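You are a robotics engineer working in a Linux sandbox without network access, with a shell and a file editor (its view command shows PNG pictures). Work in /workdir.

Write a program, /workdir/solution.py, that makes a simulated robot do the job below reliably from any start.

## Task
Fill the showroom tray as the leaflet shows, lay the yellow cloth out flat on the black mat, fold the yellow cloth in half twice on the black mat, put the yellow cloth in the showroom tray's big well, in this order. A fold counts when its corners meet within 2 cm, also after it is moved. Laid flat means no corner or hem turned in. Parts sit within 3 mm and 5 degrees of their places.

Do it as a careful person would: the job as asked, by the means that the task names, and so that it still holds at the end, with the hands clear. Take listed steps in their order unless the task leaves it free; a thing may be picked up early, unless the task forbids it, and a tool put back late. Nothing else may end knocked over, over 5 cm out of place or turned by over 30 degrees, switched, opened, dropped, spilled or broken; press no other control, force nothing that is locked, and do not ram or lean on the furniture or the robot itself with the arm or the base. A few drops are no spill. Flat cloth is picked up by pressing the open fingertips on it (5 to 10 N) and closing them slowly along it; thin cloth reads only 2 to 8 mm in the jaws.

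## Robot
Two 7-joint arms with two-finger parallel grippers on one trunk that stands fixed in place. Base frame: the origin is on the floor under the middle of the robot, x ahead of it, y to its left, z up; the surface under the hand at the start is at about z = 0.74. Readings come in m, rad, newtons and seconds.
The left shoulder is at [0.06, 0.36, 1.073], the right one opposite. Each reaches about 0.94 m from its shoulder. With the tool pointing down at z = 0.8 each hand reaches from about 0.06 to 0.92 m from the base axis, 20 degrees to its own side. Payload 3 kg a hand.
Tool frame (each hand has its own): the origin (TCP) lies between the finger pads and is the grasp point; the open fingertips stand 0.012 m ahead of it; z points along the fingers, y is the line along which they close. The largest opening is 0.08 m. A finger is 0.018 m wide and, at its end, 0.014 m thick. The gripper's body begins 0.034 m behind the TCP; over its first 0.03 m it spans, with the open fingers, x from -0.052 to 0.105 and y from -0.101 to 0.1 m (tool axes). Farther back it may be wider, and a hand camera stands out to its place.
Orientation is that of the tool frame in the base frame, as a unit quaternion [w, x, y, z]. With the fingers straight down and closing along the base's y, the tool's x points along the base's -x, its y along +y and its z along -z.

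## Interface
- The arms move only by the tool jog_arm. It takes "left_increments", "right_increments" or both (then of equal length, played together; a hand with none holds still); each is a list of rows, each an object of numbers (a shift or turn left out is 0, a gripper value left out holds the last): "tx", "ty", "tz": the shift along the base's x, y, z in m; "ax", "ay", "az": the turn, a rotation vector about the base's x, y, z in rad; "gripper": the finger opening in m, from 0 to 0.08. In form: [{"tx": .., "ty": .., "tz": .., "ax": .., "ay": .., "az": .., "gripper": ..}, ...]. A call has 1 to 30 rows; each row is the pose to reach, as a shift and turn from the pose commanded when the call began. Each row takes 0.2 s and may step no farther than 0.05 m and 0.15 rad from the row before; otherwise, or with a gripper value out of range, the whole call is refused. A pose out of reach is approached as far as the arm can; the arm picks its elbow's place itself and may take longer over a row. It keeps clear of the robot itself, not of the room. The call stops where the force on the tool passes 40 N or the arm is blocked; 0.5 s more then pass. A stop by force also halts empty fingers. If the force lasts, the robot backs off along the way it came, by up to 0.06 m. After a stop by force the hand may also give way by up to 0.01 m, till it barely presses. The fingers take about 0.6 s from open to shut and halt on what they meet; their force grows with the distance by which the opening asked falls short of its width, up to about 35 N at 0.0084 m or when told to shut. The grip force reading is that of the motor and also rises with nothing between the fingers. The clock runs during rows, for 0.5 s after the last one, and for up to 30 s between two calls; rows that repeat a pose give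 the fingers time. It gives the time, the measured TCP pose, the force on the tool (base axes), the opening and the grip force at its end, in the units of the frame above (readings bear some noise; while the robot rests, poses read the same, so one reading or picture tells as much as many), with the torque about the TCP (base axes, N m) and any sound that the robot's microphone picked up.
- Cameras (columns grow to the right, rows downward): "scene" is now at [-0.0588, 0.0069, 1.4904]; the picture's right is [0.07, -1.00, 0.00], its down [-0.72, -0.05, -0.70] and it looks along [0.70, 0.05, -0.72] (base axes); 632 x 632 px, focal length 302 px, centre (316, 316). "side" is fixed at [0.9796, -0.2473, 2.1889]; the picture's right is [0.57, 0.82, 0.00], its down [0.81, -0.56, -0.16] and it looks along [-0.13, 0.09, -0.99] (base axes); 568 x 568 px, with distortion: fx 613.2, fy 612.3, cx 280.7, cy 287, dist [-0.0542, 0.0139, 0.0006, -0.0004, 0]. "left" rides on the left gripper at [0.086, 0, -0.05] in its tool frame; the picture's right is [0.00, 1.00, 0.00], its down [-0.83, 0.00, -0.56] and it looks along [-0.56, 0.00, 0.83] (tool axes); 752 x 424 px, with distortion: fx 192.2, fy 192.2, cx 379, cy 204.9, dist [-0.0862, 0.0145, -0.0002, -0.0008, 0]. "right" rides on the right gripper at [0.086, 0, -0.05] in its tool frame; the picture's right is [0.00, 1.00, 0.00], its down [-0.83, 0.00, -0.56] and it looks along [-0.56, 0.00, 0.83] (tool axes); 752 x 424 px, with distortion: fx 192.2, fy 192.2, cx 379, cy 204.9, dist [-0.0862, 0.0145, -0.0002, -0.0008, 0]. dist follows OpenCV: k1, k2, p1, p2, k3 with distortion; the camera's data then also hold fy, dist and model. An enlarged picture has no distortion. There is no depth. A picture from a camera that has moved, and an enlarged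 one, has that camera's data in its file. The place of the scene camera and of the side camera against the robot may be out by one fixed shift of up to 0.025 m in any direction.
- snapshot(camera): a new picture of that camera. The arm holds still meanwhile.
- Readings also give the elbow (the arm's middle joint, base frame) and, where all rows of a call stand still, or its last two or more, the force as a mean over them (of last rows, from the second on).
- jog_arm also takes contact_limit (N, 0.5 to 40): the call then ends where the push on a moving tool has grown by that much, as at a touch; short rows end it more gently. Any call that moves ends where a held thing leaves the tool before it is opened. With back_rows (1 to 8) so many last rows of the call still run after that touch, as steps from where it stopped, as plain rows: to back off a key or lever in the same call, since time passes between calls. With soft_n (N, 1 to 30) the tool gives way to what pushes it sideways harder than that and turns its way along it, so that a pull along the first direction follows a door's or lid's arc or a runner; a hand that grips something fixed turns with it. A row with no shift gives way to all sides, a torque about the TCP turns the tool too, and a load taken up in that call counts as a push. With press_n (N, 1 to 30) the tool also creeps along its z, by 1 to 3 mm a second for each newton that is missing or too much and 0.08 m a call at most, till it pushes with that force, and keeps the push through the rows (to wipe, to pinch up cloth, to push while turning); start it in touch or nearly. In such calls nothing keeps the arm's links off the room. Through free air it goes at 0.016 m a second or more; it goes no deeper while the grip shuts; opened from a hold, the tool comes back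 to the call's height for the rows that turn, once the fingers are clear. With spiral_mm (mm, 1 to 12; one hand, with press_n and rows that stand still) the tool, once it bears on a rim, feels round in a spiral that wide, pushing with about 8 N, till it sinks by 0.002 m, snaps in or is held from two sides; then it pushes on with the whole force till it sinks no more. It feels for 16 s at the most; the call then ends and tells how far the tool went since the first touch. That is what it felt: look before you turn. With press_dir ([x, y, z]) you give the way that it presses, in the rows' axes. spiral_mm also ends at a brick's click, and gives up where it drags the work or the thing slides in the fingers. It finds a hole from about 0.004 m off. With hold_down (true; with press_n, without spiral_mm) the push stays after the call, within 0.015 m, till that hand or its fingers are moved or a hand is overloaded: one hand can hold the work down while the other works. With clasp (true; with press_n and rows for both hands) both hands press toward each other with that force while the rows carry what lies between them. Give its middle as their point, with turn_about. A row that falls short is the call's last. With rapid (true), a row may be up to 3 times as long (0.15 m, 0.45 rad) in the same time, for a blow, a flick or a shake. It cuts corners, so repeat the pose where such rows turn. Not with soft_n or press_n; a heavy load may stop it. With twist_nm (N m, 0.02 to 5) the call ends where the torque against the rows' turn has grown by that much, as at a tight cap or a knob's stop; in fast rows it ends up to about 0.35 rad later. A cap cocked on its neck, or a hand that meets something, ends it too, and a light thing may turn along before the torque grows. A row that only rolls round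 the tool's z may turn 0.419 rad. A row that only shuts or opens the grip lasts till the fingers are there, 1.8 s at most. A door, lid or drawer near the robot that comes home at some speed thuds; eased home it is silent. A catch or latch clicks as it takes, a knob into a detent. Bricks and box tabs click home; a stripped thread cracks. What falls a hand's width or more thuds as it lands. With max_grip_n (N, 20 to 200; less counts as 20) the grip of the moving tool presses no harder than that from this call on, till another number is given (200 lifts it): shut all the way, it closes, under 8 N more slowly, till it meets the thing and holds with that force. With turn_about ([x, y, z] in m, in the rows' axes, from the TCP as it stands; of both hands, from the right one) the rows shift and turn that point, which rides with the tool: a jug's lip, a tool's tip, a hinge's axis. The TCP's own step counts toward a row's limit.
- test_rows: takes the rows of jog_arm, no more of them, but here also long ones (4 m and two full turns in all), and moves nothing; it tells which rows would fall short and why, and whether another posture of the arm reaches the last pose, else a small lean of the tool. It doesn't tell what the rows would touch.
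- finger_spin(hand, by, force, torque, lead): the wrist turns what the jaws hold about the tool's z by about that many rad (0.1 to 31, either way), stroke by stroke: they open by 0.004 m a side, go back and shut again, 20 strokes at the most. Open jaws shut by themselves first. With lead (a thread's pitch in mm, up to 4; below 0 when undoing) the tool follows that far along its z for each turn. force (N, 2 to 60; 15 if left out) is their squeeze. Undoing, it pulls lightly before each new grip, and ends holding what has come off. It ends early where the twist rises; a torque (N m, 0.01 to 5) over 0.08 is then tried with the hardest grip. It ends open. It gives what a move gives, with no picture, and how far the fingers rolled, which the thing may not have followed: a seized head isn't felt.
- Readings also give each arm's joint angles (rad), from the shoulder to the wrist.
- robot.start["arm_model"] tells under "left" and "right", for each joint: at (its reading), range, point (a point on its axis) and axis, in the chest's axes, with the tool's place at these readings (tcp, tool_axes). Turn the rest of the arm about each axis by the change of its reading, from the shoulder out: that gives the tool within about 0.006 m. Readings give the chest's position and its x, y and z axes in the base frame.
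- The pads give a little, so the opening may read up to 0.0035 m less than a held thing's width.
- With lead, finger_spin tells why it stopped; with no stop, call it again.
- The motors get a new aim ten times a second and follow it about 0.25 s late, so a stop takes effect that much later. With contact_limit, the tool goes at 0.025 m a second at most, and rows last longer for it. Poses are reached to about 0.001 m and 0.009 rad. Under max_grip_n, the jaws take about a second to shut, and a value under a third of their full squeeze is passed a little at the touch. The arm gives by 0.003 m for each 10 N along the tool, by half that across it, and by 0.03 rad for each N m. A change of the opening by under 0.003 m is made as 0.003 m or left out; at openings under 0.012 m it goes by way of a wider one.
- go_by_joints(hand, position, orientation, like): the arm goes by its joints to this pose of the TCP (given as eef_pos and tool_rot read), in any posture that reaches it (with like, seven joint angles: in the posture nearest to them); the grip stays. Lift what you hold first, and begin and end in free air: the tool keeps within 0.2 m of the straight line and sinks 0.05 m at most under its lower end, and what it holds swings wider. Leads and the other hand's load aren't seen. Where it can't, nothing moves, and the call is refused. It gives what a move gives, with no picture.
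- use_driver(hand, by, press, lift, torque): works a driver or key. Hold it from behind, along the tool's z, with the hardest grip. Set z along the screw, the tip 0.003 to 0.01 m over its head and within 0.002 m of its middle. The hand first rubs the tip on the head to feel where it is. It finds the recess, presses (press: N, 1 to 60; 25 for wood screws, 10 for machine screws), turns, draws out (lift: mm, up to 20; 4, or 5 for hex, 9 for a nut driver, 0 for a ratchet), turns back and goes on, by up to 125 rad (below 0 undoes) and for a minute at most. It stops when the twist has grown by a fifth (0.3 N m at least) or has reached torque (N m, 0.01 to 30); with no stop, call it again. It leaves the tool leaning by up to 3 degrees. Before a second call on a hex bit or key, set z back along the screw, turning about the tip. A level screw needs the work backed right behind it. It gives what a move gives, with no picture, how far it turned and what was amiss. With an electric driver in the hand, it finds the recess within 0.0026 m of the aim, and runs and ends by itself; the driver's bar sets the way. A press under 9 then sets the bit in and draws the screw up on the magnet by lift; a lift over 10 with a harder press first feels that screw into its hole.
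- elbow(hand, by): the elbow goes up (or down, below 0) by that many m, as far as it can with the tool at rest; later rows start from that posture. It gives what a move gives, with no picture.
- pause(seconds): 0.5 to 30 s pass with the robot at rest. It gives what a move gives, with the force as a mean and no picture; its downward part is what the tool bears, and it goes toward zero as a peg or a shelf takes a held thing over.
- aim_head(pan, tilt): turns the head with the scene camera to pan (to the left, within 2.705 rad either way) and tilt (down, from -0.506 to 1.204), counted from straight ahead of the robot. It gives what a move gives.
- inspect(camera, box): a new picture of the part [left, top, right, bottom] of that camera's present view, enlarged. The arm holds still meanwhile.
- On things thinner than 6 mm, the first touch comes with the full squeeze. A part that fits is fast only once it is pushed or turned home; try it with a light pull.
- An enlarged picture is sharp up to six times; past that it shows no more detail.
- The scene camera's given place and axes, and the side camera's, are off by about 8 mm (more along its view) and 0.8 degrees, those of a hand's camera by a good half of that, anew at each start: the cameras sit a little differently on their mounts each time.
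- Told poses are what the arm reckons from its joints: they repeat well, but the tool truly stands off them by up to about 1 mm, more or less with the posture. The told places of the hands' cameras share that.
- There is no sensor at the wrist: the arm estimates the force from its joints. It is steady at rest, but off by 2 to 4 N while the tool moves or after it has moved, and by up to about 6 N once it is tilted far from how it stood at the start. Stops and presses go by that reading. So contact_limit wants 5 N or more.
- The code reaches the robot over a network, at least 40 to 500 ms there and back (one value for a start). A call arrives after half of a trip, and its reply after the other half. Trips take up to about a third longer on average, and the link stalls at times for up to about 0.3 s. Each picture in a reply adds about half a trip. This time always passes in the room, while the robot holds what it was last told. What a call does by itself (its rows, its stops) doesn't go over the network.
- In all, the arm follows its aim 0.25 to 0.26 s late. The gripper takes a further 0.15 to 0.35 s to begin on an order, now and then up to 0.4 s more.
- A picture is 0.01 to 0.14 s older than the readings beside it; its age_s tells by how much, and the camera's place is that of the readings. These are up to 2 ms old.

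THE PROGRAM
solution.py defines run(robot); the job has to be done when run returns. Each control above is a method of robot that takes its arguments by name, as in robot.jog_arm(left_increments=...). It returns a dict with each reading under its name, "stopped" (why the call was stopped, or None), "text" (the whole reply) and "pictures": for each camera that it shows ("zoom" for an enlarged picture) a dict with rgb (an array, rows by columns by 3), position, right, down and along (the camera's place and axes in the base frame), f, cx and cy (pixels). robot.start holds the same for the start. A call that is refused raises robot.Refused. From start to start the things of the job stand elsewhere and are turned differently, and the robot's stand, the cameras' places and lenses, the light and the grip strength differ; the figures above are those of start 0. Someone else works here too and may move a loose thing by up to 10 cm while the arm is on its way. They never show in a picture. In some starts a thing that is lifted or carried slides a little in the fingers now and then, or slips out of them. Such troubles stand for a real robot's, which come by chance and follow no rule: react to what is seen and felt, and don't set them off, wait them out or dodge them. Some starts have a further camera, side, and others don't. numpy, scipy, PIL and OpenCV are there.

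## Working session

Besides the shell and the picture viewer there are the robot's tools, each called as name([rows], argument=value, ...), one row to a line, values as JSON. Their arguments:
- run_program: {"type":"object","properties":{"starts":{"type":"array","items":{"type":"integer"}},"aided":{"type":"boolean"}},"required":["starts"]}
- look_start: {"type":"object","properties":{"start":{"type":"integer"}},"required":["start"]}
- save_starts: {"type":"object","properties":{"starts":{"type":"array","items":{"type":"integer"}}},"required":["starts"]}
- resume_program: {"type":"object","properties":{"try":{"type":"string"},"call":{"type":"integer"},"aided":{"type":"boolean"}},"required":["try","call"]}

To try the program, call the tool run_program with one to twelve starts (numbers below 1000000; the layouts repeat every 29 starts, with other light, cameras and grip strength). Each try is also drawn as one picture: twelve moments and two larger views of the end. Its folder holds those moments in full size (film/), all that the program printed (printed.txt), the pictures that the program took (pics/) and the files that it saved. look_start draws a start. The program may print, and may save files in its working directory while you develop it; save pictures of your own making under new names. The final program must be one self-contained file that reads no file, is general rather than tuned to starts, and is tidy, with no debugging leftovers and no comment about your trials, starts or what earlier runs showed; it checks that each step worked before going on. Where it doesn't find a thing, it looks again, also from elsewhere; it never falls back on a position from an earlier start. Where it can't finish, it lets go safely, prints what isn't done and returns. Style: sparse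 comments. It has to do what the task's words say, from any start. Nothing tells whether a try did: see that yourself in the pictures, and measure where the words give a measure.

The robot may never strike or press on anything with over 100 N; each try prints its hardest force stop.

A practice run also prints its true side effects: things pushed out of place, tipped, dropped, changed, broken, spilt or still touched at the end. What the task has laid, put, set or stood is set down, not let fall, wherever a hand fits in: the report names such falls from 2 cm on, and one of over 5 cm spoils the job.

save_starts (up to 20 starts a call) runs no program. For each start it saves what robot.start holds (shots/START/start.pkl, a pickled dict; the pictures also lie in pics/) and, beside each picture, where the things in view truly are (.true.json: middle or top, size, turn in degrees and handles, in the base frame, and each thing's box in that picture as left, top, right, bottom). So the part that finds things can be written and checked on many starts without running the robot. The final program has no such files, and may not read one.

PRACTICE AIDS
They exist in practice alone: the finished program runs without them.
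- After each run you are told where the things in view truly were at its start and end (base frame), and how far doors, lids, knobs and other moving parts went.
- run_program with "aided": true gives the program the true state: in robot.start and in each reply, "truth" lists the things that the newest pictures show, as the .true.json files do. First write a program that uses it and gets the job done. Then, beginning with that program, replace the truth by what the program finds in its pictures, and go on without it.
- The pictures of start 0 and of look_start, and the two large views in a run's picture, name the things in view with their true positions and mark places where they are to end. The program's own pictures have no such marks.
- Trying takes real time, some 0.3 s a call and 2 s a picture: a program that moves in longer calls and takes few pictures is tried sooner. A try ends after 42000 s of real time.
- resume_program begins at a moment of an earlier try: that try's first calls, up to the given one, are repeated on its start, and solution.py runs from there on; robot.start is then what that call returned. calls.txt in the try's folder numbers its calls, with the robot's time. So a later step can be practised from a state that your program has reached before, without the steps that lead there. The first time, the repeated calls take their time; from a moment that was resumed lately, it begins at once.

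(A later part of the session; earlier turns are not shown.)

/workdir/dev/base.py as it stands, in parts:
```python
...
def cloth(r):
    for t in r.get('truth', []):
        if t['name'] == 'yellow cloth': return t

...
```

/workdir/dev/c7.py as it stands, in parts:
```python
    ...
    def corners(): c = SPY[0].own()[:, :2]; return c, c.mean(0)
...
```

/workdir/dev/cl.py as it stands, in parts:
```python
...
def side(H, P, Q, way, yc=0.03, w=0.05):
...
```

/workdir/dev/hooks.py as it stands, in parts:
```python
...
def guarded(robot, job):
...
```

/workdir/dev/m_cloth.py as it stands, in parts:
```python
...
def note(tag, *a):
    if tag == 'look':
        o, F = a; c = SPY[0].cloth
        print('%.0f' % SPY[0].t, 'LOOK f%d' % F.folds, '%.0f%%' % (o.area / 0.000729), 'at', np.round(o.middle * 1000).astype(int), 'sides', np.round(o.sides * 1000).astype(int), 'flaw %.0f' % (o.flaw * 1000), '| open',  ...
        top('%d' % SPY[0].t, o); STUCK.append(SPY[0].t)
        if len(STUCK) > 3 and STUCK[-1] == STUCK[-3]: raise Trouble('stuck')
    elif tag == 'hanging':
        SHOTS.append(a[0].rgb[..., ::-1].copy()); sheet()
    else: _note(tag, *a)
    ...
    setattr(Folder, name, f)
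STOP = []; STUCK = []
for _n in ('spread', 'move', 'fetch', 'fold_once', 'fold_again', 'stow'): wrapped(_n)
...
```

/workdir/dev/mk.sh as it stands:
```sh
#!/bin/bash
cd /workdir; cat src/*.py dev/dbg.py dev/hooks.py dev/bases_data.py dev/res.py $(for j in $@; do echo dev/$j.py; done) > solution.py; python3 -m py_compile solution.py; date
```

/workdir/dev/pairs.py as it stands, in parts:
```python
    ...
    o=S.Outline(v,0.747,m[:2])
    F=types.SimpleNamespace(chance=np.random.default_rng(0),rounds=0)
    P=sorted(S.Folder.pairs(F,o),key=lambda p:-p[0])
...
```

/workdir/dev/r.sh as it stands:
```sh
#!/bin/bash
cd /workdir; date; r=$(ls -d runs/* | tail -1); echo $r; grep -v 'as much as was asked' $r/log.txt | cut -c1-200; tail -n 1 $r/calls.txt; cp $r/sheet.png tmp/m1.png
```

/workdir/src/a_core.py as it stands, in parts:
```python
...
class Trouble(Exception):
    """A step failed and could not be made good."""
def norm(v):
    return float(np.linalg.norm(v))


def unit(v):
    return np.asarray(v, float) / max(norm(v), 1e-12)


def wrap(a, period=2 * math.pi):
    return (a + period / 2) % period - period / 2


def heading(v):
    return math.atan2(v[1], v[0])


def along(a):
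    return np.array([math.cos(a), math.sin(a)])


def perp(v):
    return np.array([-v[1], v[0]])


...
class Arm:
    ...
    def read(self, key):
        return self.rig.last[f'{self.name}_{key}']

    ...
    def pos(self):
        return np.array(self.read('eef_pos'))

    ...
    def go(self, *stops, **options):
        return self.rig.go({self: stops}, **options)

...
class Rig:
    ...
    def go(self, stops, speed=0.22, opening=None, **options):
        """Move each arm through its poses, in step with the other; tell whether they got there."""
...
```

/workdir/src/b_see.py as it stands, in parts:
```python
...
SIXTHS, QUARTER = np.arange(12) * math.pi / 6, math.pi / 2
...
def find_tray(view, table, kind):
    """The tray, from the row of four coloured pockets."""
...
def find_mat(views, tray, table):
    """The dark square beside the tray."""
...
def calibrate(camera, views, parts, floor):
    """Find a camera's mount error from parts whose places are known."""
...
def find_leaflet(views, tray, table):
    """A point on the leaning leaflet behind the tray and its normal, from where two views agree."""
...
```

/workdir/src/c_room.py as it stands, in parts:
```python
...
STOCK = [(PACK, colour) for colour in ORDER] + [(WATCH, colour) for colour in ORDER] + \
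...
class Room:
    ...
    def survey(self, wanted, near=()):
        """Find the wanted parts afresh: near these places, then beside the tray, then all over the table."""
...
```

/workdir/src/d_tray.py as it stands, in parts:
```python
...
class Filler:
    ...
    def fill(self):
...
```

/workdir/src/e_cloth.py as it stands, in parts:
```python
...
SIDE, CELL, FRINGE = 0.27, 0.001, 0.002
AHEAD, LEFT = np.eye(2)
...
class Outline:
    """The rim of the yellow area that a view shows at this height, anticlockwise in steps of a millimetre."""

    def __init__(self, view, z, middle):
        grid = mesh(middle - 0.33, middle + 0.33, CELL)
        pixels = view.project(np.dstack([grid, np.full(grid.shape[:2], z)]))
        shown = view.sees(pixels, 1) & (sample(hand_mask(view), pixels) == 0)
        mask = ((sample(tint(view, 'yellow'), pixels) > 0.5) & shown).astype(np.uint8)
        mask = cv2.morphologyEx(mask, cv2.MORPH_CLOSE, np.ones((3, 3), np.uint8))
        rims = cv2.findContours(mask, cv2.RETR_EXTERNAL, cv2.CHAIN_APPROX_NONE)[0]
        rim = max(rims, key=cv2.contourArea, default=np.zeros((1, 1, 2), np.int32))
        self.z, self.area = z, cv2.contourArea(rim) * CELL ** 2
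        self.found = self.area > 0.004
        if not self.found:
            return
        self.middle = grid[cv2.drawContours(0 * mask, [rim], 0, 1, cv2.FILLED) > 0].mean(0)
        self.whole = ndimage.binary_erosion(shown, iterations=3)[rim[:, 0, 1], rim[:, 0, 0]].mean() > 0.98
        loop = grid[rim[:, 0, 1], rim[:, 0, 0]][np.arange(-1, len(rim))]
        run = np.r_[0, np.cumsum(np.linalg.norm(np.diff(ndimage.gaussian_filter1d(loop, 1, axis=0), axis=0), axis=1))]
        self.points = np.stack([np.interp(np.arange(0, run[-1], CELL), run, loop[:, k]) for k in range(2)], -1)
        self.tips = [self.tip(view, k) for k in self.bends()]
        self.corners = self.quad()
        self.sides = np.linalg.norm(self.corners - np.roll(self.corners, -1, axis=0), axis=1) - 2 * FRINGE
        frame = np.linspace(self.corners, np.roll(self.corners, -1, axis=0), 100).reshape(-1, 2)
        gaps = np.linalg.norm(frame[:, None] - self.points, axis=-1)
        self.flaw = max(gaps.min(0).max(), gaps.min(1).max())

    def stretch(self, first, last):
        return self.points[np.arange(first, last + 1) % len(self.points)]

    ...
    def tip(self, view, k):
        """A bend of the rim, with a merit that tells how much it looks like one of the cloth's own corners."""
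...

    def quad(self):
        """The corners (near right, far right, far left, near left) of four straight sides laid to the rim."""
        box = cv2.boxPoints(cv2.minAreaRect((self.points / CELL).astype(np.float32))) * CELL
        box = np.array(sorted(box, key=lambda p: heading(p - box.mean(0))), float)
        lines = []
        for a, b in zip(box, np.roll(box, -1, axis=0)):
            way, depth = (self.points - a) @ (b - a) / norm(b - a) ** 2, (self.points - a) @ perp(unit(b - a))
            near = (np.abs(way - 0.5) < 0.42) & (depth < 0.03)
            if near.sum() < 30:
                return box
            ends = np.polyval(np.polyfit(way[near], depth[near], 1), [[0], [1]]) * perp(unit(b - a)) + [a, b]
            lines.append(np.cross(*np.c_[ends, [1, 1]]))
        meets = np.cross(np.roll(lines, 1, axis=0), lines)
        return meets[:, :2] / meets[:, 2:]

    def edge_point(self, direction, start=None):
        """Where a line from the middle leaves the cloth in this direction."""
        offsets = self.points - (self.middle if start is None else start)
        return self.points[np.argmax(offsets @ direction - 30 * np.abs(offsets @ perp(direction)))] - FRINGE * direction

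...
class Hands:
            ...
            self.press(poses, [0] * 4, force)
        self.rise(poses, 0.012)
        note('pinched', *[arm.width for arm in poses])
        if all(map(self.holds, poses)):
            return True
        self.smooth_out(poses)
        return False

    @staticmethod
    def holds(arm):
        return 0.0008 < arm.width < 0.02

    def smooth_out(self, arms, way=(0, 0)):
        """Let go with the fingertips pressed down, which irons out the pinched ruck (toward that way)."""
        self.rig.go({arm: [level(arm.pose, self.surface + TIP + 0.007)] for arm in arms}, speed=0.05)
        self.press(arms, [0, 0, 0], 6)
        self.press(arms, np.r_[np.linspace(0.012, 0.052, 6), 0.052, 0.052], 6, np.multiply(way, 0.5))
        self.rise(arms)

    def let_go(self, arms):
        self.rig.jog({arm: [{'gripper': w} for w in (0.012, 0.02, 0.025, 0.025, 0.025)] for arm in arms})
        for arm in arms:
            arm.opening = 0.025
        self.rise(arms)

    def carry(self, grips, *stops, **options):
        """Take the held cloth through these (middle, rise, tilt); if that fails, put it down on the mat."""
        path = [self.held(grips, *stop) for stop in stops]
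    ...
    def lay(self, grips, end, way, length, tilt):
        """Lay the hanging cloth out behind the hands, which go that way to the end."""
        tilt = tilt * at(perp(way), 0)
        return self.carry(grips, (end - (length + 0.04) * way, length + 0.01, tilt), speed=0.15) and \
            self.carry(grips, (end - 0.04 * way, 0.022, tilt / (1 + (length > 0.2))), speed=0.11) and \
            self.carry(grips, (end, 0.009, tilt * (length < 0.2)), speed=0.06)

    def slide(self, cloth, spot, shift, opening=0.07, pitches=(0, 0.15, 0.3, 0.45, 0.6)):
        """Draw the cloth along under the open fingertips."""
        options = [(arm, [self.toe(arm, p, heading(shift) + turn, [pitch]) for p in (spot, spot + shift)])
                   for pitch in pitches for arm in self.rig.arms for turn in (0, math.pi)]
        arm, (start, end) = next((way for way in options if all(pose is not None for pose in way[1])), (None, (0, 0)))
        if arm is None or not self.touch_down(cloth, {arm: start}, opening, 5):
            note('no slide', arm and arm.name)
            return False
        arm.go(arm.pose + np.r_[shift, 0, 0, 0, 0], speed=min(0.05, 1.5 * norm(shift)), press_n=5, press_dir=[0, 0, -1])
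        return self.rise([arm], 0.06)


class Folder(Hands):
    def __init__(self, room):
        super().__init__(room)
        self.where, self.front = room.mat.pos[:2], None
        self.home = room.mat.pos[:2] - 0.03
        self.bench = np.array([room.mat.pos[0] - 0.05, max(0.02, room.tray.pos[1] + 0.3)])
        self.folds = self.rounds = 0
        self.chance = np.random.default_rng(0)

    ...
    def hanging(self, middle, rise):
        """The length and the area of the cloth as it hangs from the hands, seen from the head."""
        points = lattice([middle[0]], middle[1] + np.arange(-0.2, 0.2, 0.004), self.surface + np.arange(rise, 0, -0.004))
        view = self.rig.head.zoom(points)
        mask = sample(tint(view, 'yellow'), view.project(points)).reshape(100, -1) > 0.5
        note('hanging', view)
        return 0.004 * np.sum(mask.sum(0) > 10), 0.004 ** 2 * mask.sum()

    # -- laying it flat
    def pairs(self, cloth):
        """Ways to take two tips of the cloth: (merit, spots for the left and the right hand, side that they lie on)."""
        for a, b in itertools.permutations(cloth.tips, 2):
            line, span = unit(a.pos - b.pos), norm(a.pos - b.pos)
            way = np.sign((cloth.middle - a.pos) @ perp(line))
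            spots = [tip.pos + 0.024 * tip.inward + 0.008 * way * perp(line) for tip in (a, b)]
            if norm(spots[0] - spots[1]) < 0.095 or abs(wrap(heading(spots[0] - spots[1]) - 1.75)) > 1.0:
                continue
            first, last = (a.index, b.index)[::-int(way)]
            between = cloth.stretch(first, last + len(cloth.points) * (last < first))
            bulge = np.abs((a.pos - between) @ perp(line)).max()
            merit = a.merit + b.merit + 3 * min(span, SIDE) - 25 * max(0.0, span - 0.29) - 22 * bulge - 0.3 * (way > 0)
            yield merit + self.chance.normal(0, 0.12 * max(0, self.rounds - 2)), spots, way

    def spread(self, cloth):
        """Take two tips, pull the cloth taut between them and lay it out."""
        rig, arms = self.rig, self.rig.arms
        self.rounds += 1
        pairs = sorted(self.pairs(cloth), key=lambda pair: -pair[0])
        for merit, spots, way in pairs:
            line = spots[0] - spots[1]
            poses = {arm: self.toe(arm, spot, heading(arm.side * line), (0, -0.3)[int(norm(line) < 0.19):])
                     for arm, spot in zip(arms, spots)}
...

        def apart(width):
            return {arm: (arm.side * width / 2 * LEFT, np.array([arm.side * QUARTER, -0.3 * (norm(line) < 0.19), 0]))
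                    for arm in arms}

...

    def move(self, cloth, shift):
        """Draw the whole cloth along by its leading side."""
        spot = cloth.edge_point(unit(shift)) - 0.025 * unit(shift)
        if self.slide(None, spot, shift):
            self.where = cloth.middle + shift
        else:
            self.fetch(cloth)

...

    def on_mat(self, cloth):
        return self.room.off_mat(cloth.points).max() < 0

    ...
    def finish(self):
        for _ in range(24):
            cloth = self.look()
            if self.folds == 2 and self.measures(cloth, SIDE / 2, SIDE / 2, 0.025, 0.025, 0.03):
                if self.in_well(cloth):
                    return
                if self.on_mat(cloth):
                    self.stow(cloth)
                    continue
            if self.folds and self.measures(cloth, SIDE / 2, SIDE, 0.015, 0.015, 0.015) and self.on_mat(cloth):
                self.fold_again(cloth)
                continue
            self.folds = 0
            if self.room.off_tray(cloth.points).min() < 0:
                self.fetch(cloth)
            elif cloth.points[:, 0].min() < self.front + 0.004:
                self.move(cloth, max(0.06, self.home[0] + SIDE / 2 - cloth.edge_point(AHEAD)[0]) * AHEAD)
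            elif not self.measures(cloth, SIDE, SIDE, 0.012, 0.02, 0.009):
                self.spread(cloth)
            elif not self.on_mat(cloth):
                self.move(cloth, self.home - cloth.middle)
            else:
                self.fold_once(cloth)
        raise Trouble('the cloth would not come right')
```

```bash
cd /workdir && dev/r.sh
```

```text
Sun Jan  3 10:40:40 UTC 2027
runs/044_start75
613 LOOK f0 31% at [721 186] sides [106 235 118 233] flaw 53 | open 0.27 gaps [ 79 149 141 116 228  57] top 0.807
613  > spread
613   pair 1.42 [0.6801 0.2108] [0.6951 0.0987] -1.0
635   pinched 0.002 0.002
641   taut 0.10015897912374411 0.224 0.4286419753086419
669 LOOK f0 59% at [670  15] sides [224 223 254 186] flaw 73 | open 0.56 gaps [ 86 202 222 225 263 242] top 0.772
669  > spread
669   pair 1.61 [0.5796 0.084 ] [ 0.5779 -0.0385] -1.0
696   pinched 0.0022 0.002
702   taut 0.11952323809615406 0.22 0.4832921810699588
731 LOOK f0 57% at [659  22] sides [205 232 231 210] flaw 76 | open 0.54 gaps [ 72 229 225 209 281 221] top 0.772
731  > spread
731   pair 1.69 [0.7487 0.1062] [ 0.7532 -0.021 ] 1.0
758   pinched 0.0018 0.0029
763   taut 0.10578550107875034 0.272 0.49426611796982167
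792 LOOK f0 52% at [658  29] sides [264 151 240 136] flaw 14 | open 0.49 gaps [111 264 127 215 251 280] top 0.772
792  > spread
792   pair 1.43 [0.7543 0.082 ] [ 0.7554 -0.0444] 1.0
820   pinched 0.0023 0.0031
825   taut 0.10370394003520264 0.224 0.3792592592592592
853 LOOK f0 48% at [678  31] sides [248 146 239 130] flaw 14 | open 0.45 gaps [116 244 121 206 239 268] top 0.775
853  > spread
853   pair 1.15 [0.7703 0.0766] [ 0.7681 -0.037 ] 1.0
879   pinched 0.0018 0.0032
885   taut 0.09210333974493815 0.228 0.39308641975308634
912 LOOK f0 44% at [677  26] sides [240 134 205 147] flaw 13 | open 0.41 gaps [110 232 144 165 216 246] top 0.773
912  > spread
912   pair 1.34 [0.6043 0.0846] [ 0.5891 -0.0172] -1.0
932   pinched 0.0018 0.0031
938   taut 0.08123767599866583 0.252 0.39835390946502053
965 LOOK f0 44% at [669  37] sides [259 116 231 133] flaw 15 | open 0.42 gaps [ 44 260 135 232 295 210] top 0.772
965  > spread
965   pair 2.67 [0.5786 0.074 ] [ 0.5723 -0.0369] -1.0
989   pinched 0.0016 0.002
998   taut 0.2236514278630087 0.212 0.7128669410150891
1026 LOOK f0 83% at [669  36] sides [222 266 219 263] flaw 16 | open 0.79 gaps [268 202 273 163 350 300] top 0.755
1026  > spread
1026   pair 2.36 [0.7451 0.1577] [ 0.7561 -0.076 ] 1.0
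1047   pinched 0.002 0.002
1053   taut 0.23458349741019802 0.23600000000000002 0.8636488340192043
1080 LOOK f0 95% at [653  17] sides [246 270 249 273] flaw 6 | open 0.89 gaps [265 222 271 233 359 344] top 0.756
1080  > spread
1080   pair 2.61 [0.7558 0.1393] [ 0.7544 -0.1016] 1.0
1105   pinched 0.0022 0.0025
1112   taut 0.23661715505740707 0.216 0.7758573388203017
1140 LOOK f0 87% at [669  15] sides [237 261 222 274] flaw 14 | open 0.81 gaps [252 209 275 204 339 331] top 0.759
1140  > spread
1140   pair 2.08 [0.5856 0.1365] [ 0.5807 -0.103 ] -1.0
1166   pinched 0.0018 0.002
1171   taut 0.2378815844815868 0.244 0.9018381344307269
1198 LOOK f0 80% at [608 160] sides [212 277 204 270] flaw 8 | open 0.76 gaps [269 212 268 203 341 337] top 0.752
1198  > move [0.122 0.   ]
1218 LOOK f0 105% at [691 159] sides [274 270 276 274] flaw 14 | open 0.99 gaps [262 271 269 267 378 378] top 0.755
1218  > spread
1218   pair 2.83 [0.5785 0.2776] [0.5824 0.039 ] -1.0
1238   pinched 0.002 0.002
1245   taut 0.23691707220368843 0.24 0.8880109739368998
1271 LOOK f0 81% at [609 159] sides [213 277 206 268] flaw 9 | open 0.76 gaps [271 213 265 207 341 340] top 0.751
1271  > move [0.12 0.  ]
1292 LOOK f0 105% at [692 159] sides [276 270 276 273] flaw 14 | open 0.99 gaps [263 271 267 266 377 378] top 0.755
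1292  > spread
1292   out of reach 3.24 [0.7932 0.2774] [0.8012 0.0436]
1292  > move [-0.012 -0.139]
1316 LOOK f0 103% at [677  32] sides [270 272 263 278] flaw 12 | open 0.98 gaps [268 272 272 258 377 380] top 0.754
1316  > spread
1316   pair 2.66 [0.767  0.1558] [ 0.791  -0.0765] 1.0
1336   pinched 0.002 0.002
1343   taut 0.23194895914200472 0.24 0.8886694101508915
1371 LOOK f0 95% at [654  20] sides [246 271 247 275] flaw 6 | open 0.91 gaps [269 223 275 226 353 352] top 0.755
1371  > spread
1371   pair 3.68 [0.755  0.1407] [ 0.7567 -0.1015] 1.0
1397   pinched 0.0023 0.0022
1403   taut 0.2375512983248918 0.216 0.7914403292181069
1430 LOOK f0 86% at [669  18] sides [224 266 226 273] flaw 10 | open 0.79 gaps [265 210 275 205 344 337] top 0.764
1430  > spread
1430   pair 0.87 [0.7624 0.1362] [ 0.7596 -0.1034] 1.0
1456   pinched 0.0023 0.0025
1462   taut 0.23875267937415354 0.196 0.7251577503429354
1488 LOOK f0 84% at [683  18] sides [210 264 229 278] flaw 7 | open 0.76 gaps [245 208 274 213 339 329] top 0.766
1488  > spread
1488   pair 4.15 [0.7628 0.139 ] [ 0.772  -0.0904] 1.0
1508   pinched 0.0027 0.0031
1514   taut 0.22638596131215877 0.184 0.6612894375857339
1542 LOOK f0 81% at [689  17] sides [198 264 230 276] flaw 20 | open 0.75 gaps [249 192 274 198 333 320] top 0.761
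1542  > spread
1542   pair 3.83 [0.7673 0.1299] [ 0.76   -0.1003] 1.0
1567   pinched 0.0031 0.0023
1574   taut 0.2383007870891103 0.192 0.6852126200274348
1602 LOOK f0 76% at [681  23] sides [192 270 202 276] flaw 9 | open 0.71 gaps [252 189 274 198 330 324] top 0.763
1602  > spread
1602   pair 3.57 [0.763 0.141] [ 0.7574 -0.0996] 1.0
1623   pinched 0.0041 0.007
1628   taut 0.2388831891562364 0.176 0.641755829903978
1657 LOOK f0 73% at [689  21] sides [190 272 184 274] flaw 10 | open 0.67 gaps [254 176 275 179 320 317] top 0.763
1657  > spread
1657   pair 3.85 [0.7626 0.1416] [ 0.7713 -0.103 ] 1.0
1683   pinched 0.005 0.0029
1689   taut 0.24566767462632866 0.168 0.5985185185185184
1716 LOOK f0 71% at [695  23] sides [187 270 178 274] flaw 9 | open 0.66 gaps [261 172 275 154 310 317] top 0.76
1716  > spread
1716   pair 0.95 [0.6341 0.1469] [ 0.628  -0.0933] -1.0
1736   pinched 0.002 0.002
1742   taut 0.23721515983893662 0.23600000000000002 0.8603566529492455
1768 LOOK f0 79% at [607 158] sides [209 267 204 275] flaw 5 | open 0.75 gaps [269 211 267 204 341 336] top 0.75
1768  > move [0.122 0.   ]
1789 LOOK f0 105% at [691 158] sides [275 265 276 277] flaw 11 | open 0.98 gaps [271 264 268 267 378 378] top 0.754
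1789  > spread
1789   out of reach 2.78 [0.7983 0.2767] [0.7958 0.0377]
1789  > move [-0.011 -0.138]
Traceback (most recent call last):
  File "solution.py", line 2081, in guarded
    end = job(robot)
  File "solution.py", line 2160, in job
    room = resumed(robot, 75); F = Folder(room); F.finish(); print('front', F.front); return 'done'
                                                 ~~~~~~~~^^
  File "solution.py", line 1992, in finish
    raise Trouble('the cloth would not come right')
<run_path>.Trouble: the cloth would not come right
736 1805.8 s jog_arm
```

View /workdir/tmp/m1.png

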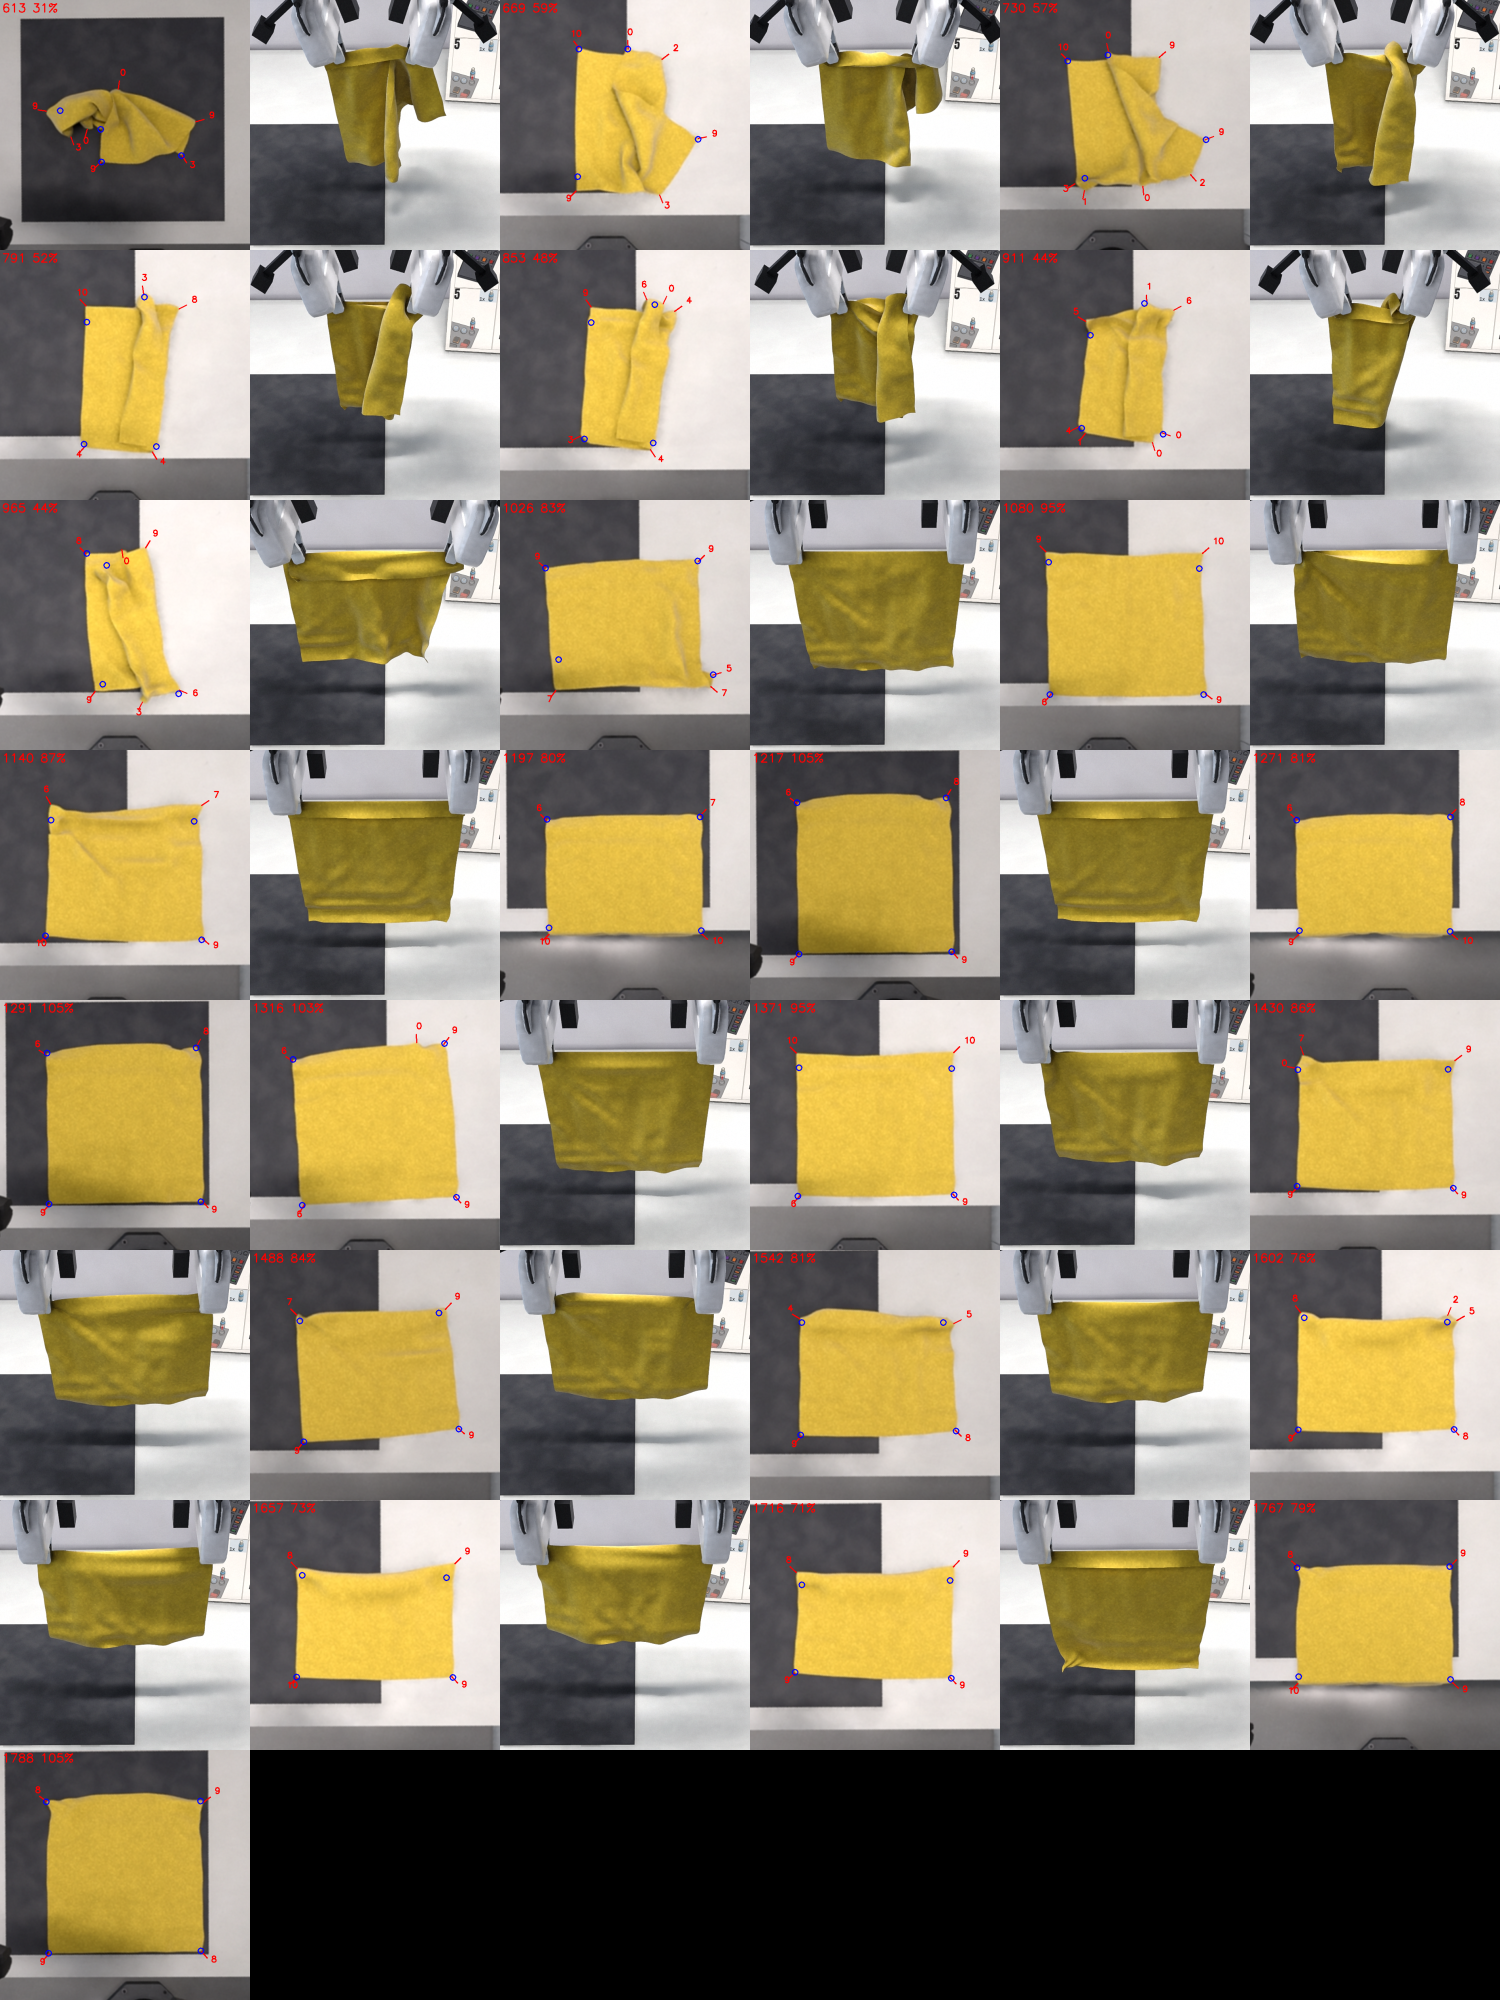

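```bash
cd /workdir && cat dev/bases.py; python3 - <<'E'
p='src/e_cloth.py'; s=open(p).read()
a=s.index("        self.corners = self.quad()"); b=s.index("    def stretch(")
s=s[:a]+'''        axis = along(wrap(math.radians(cv2.minAreaRect((self.points / CELL).astype(np.float32))[2]), QUARTER))
        self.corners = np.array([self.points[np.argmax(self.points @ (ahead * axis + left * perp(axis)))]
                                 for ahead, left in ((-1, -1), (1, -1), (1, 1), (-1, 1))])
        hems = np.roll(self.corners, -1, axis=0) - self.corners
        depth = np.min([(self.points - a) @ perp(unit(hem)) for a, hem in zip(self.corners, hems)], axis=0)
        self.sides, self.dent, self.bulge = np.linalg.norm(hems, axis=1), depth.max(), -depth.min()

'''+s[b:]
a=s.index("    def quad("); b=s.index("    def edge_point(")
s=s[:a]+s[b:]
s=s.replace('''    """The rim of the yellow area that a view shows at this height, anticlockwise in steps of a millimetre."""''',
'''    """The rim of the yellow area that a view shows at this height, anticlockwise in steps of a millimetre.

    Its corners are the outermost points near right, far right, far left and near left.
    """''')
s=s.replace('''        arm.go(arm.pose + np.r_[shift, 0, 0, 0, 0], speed=min(0.05, 1.5 * norm(shift)), press_n=5, press_dir=[0, 0, -1])
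''','''        ends = [arm.pose + np.r_[shift + extra * unit(shift), 0, 0, 0, 0] for extra in (0.008, 0)]
        arm.go(*ends, speed=0.05, press_n=5, press_dir=[0, 0, -1])
''')
s=s.replace("for p in (spot, spot + shift)]","for p in (spot, spot + shift + 0.008 * unit(shift))]")
s=s.replace("""        self.bench = np.array([room.mat.pos[0] - 0.05, max(0.02, room.tray.pos[1] + 0.3)])
        self.folds = self.rounds = 0
""","""        self.bench = np.array([room.mat.pos[0] - 0.05, max(0.03, room.tray.pos[1] + 0.27)])
        self.folds = self.rounds = 0
        self.rucks = []
""")
s=s.replace("""The length and the area of the cloth as it hangs from the hands, seen from the head.""","""The cloth as it hangs from the hands, seen from the head: its length, its area and its heavier side.""")
s=s.replace("""        return 0.004 * np.sum(mask.sum(0) > 10), 0.004 ** 2 * mask.sum()
""","""        return 0.004 * np.sum(mask.sum(0) > 10), 0.004 ** 2 * mask.sum(), 1 if mask[50:].sum() > mask[:50].sum() else -1
""")
a=s.index("            bulge = np.abs("); b=s.index("    def spread(")
s=s[:a]+'''            notch = np.max((between - a.pos) @ perp(line) * way)
            rucked = sum(norm(tip.pos - ruck) < 0.04 for tip in (a, b) for ruck in self.rucks)
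            merit = a.merit + b.merit + math.exp(-((len(between) * CELL - SIDE) / 0.035) ** 2) + 2 * min(span, SIDE) \\
                - 25 * notch - 0.3 * (way > 0) - 0.1 * rucked ** 2 * (1 + 2 * (way > 0 or span < 0.2))
            yield merit + self.chance.normal(0, 0.2 * (self.rounds > 3)), spots, way

'''+s[b:]
a=s.index("        def apart(width):"); b=s.index("    def move(")
s=s[:a]+'''        def apart(width, turn=0.0):
            return {arm: (arm.side * width / 2 * along(QUARTER + turn),
                          np.array([arm.side * QUARTER + turn, -0.3 * (width < 0.19), 0])) for arm in arms}

        width = 2 * norm(grips[rig.left][0]) - 0.003
        wide = {arm: (arm.side * 0.18 * LEFT, angles) for arm, (_, angles) in apart(width).items()}
        if not (self.carry(grips, (middle, 0.12), speed=0.15) and self.carry(apart(width), (self.bench, 0.3)) and
                self.carry(wide, (self.bench, 0.3), speed=0.025, contact_limit=5)):
            return None
        width = 2 * norm(self.grips(arms)[1][rig.left][0]) - 0.008
        length, area, heavy = self.hanging(self.bench, 0.3)
        note('taut', round(width, 3), round(length, 3), round(area / SIDE ** 2, 2), heavy)
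        full = way < 0 and 0.2 < width < SIDE and area > 0.68 * SIDE ** 2 and length > 0.19
        turn, tilt = 0.0, 0.6
        if full:
            end, way = np.array([self.front - 0.03, self.home[1]]), -AHEAD
        elif width < 0.19:
            # Laid aslant, the hem that hangs straight from one hand comes to lie where both hands can take it.
            turn = -0.9 * heavy
            end, way = np.array([self.front + 0.06 + 0.4 * width, self.bench[1] + 0.03 + 0.06 * heavy]), -along(turn)
        elif way < 0:
            end, way = np.array([self.front + 0.06, self.bench[1]]), -AHEAD
        else:
            end, way, tilt = np.array([self.front + 0.26, self.bench[1]]), AHEAD, 0
        grips = apart(width, turn)
        self.where, self.rucks = end - 0.11 * way, [end + offset for offset, _ in grips.values()] * (not full)
        if self.lay(grips, end, way, np.clip(length, 0.21, 0.26), tilt):
            return self.let_go(arms) if full else self.smooth_out(arms, way)
        return None

'''+s[b:]
a=s.index("    @staticmethod\n    def measures("); b=s.index("    def on_mat(")
s=s[:a]+'''    @staticmethod
    def measures(cloth, depth, width, short, long, flaw):
        """Whether the cloth lies as a neat rectangle of this size, square to the robot."""
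        off = cloth.sides - [depth, width, depth, width]
        return -short < off.min() and off.max() < long and cloth.dent < flaw and cloth.bulge < 0.02 and \\
            abs(heading(cloth.corners[1] - cloth.corners[0])) < 0.3

    def flat(self, cloth):
        diagonals = np.linalg.norm(cloth.corners[:2] - cloth.corners[2:], axis=1)
        return self.measures(cloth, SIDE, SIDE, 0.012, 0.02, 0.008) and diagonals.min() > 0.372 and cloth.area > SIDE ** 2

'''+s[b:]
s=s.replace("elif not self.measures(cloth, SIDE, SIDE, 0.012, 0.02, 0.009):","elif not self.flat(cloth):")
s=s.replace("""            self.where = cloth.middle + shift
""","""            self.where, self.rucks = cloth.middle + shift, [ruck + shift for ruck in self.rucks]
""")
open(p,'w').write(s)
p='dev/m_cloth.py'; s=open(p).read()
s=s.replace("'flaw %.0f' % (o.flaw * 1000)","'diag', np.round(np.linalg.norm(o.corners[:2] - o.corners[2:], axis=1) * 1000).astype(int), 'dent %.0f bulge %.0f' % (o.dent * 1000, o.bulge * 1000)")
s=s.replace("raise Trouble('stuck')","raise Trouble('stuck')\n        if len(STUCK) >= LIMIT[0]: raise Trouble('limit')").replace("STOP = []","LIMIT = [14]; STOP = []")
open(p,'w').write(s)
E
cat > src/f_main.py <<'E'


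# ---------------------------------------------------------------- the job

def fill_tray(room):
    room.find_tray()
    room.find_leaflet()
    missing = room.survey(STOCK)
    if missing:
        raise Trouble('not all parts were found')
    room.calibrate()
    room.find_mat()
    Filler(room).fill()
E
cat > dev/k2.py <<'E'

def job(robot):
    rig = Rig(robot); room = Room(rig); fill_tray(room)
    print('%.0f' % SPY[0].t, 'TRAY FILLED')
    pickle.dump(dict(start={k: robot.start[k] for k in ('arm_model', 'chest position')}, cams={c.name: (c.mount.tolist(), c.gain.tolist()) for c in (rig.head, rig.left.camera, rig.right.camera)},
                     well=room.tray.pos.tolist(), leaflet=[v.tolist() for v in room.leaflet]), open('base.pkl', 'wb'))
    F = Folder(room)
    try: F.finish()
    finally: print('front', F.front, 'mat', room.mat.pos)
    return 'done'
def run(robot): guarded(robot, job)
E
dev/mk.sh m_cloth k2; sed -i 's/rounds=0)/rounds=0,rucks=[])/' dev/pairs.py; python3 dev/pairs.py
```

```text
exec(open('/workdir/dev/off.py').read())
import re
out={}
for run in sys.argv[1:]:
    s=int(run.split('start')[1]); D=pickle.load(open(f'runs/{run}/views.pkl','rb')); cams={}
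    for t,d in D: cams[d['name']]=(d['mount'].round(5).tolist(),np.array(d['gain']).round(3).tolist())
    log=open(f'runs/{run}/log.txt').read(); m=re.search(r'mounts \[(.*?)\] \[(.*?)\]',log)
    for n,g in (('left',1),('scene',2)): cams[n]=([float(x)/1000 for x in m.group(g).split()],cams[n][1])
    st=pickle.load(open(f'shots/{s%29}/start.pkl','rb'))
    lf=[[float(x) for x in g.split(',')] for g in re.findall(r'array\(\[(.*?)\]\)',re.search(r'leaflet \(.*',log).group(0))]
    out[s]=dict(cams=cams,leaflet=lf,well=[t for t in true_things(s) if 'well' in t['name']][0]['top'],start={'arm_model':json.loads(json.dumps(st['arm_model'],default=lambda a:np.asarray(a).tolist()))})
open('dev/bases_data.py','w').write('\nBASES = '+repr(out)+'\n')
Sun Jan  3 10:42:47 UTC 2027
```

View /workdir/tmp/m1.png

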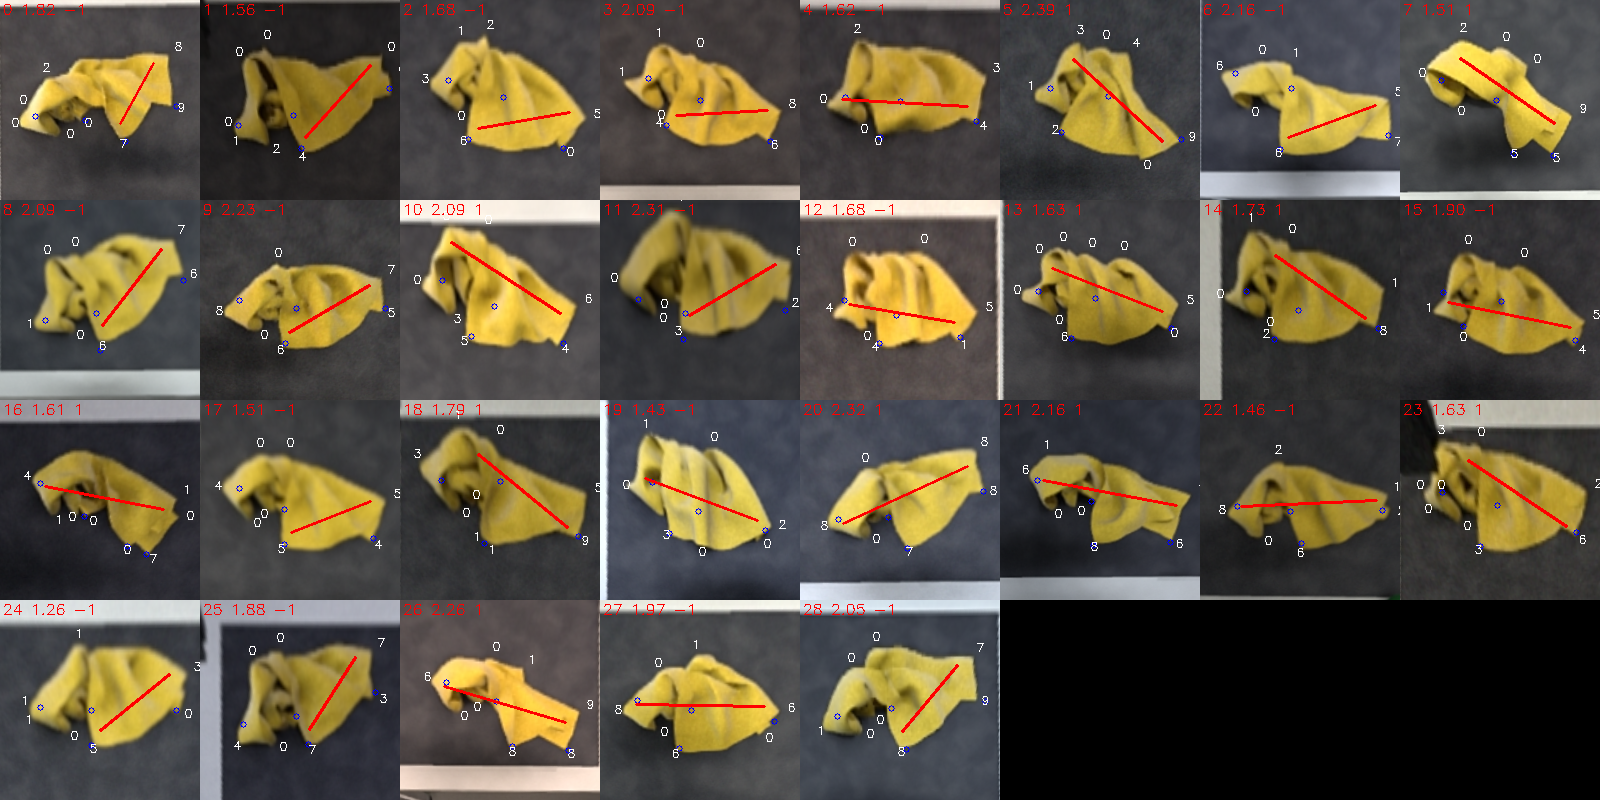

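```bash
cd /workdir && python3 - <<'E'
p='src/e_cloth.py'; s=open(p).read()
a=s.index("            merit = a.merit + b.merit + math.exp"); b=s.index("            yield merit")
s=s[:a]+'''            hem = math.exp(-((len(between) * CELL - SIDE) / 0.035) ** 2) * (cloth.area > 0.4 * SIDE ** 2)
            merit = a.merit + b.merit + (1 + hem) * math.sqrt(a.merit * b.merit) + min(span, SIDE) + 0.5 * hem - \\
                25 * notch - 0.5 * (way > 0) - 0.1 * rucked ** 2 * (1 + 2 * (way > 0 or span < 0.2))
'''+s[b:]
open(p,'w').write(s)
E
dev/mk.sh m_cloth k2; python3 dev/pairs.py; python3 -c "
import cv2; i=cv2.imread('tmp/m1.png'); cv2.imwrite('tmp/m1.png',cv2.resize(i,None,fx=.7,fy=.7,interpolation=cv2.INTER_AREA))"
```

```text
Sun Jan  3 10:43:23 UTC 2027
```

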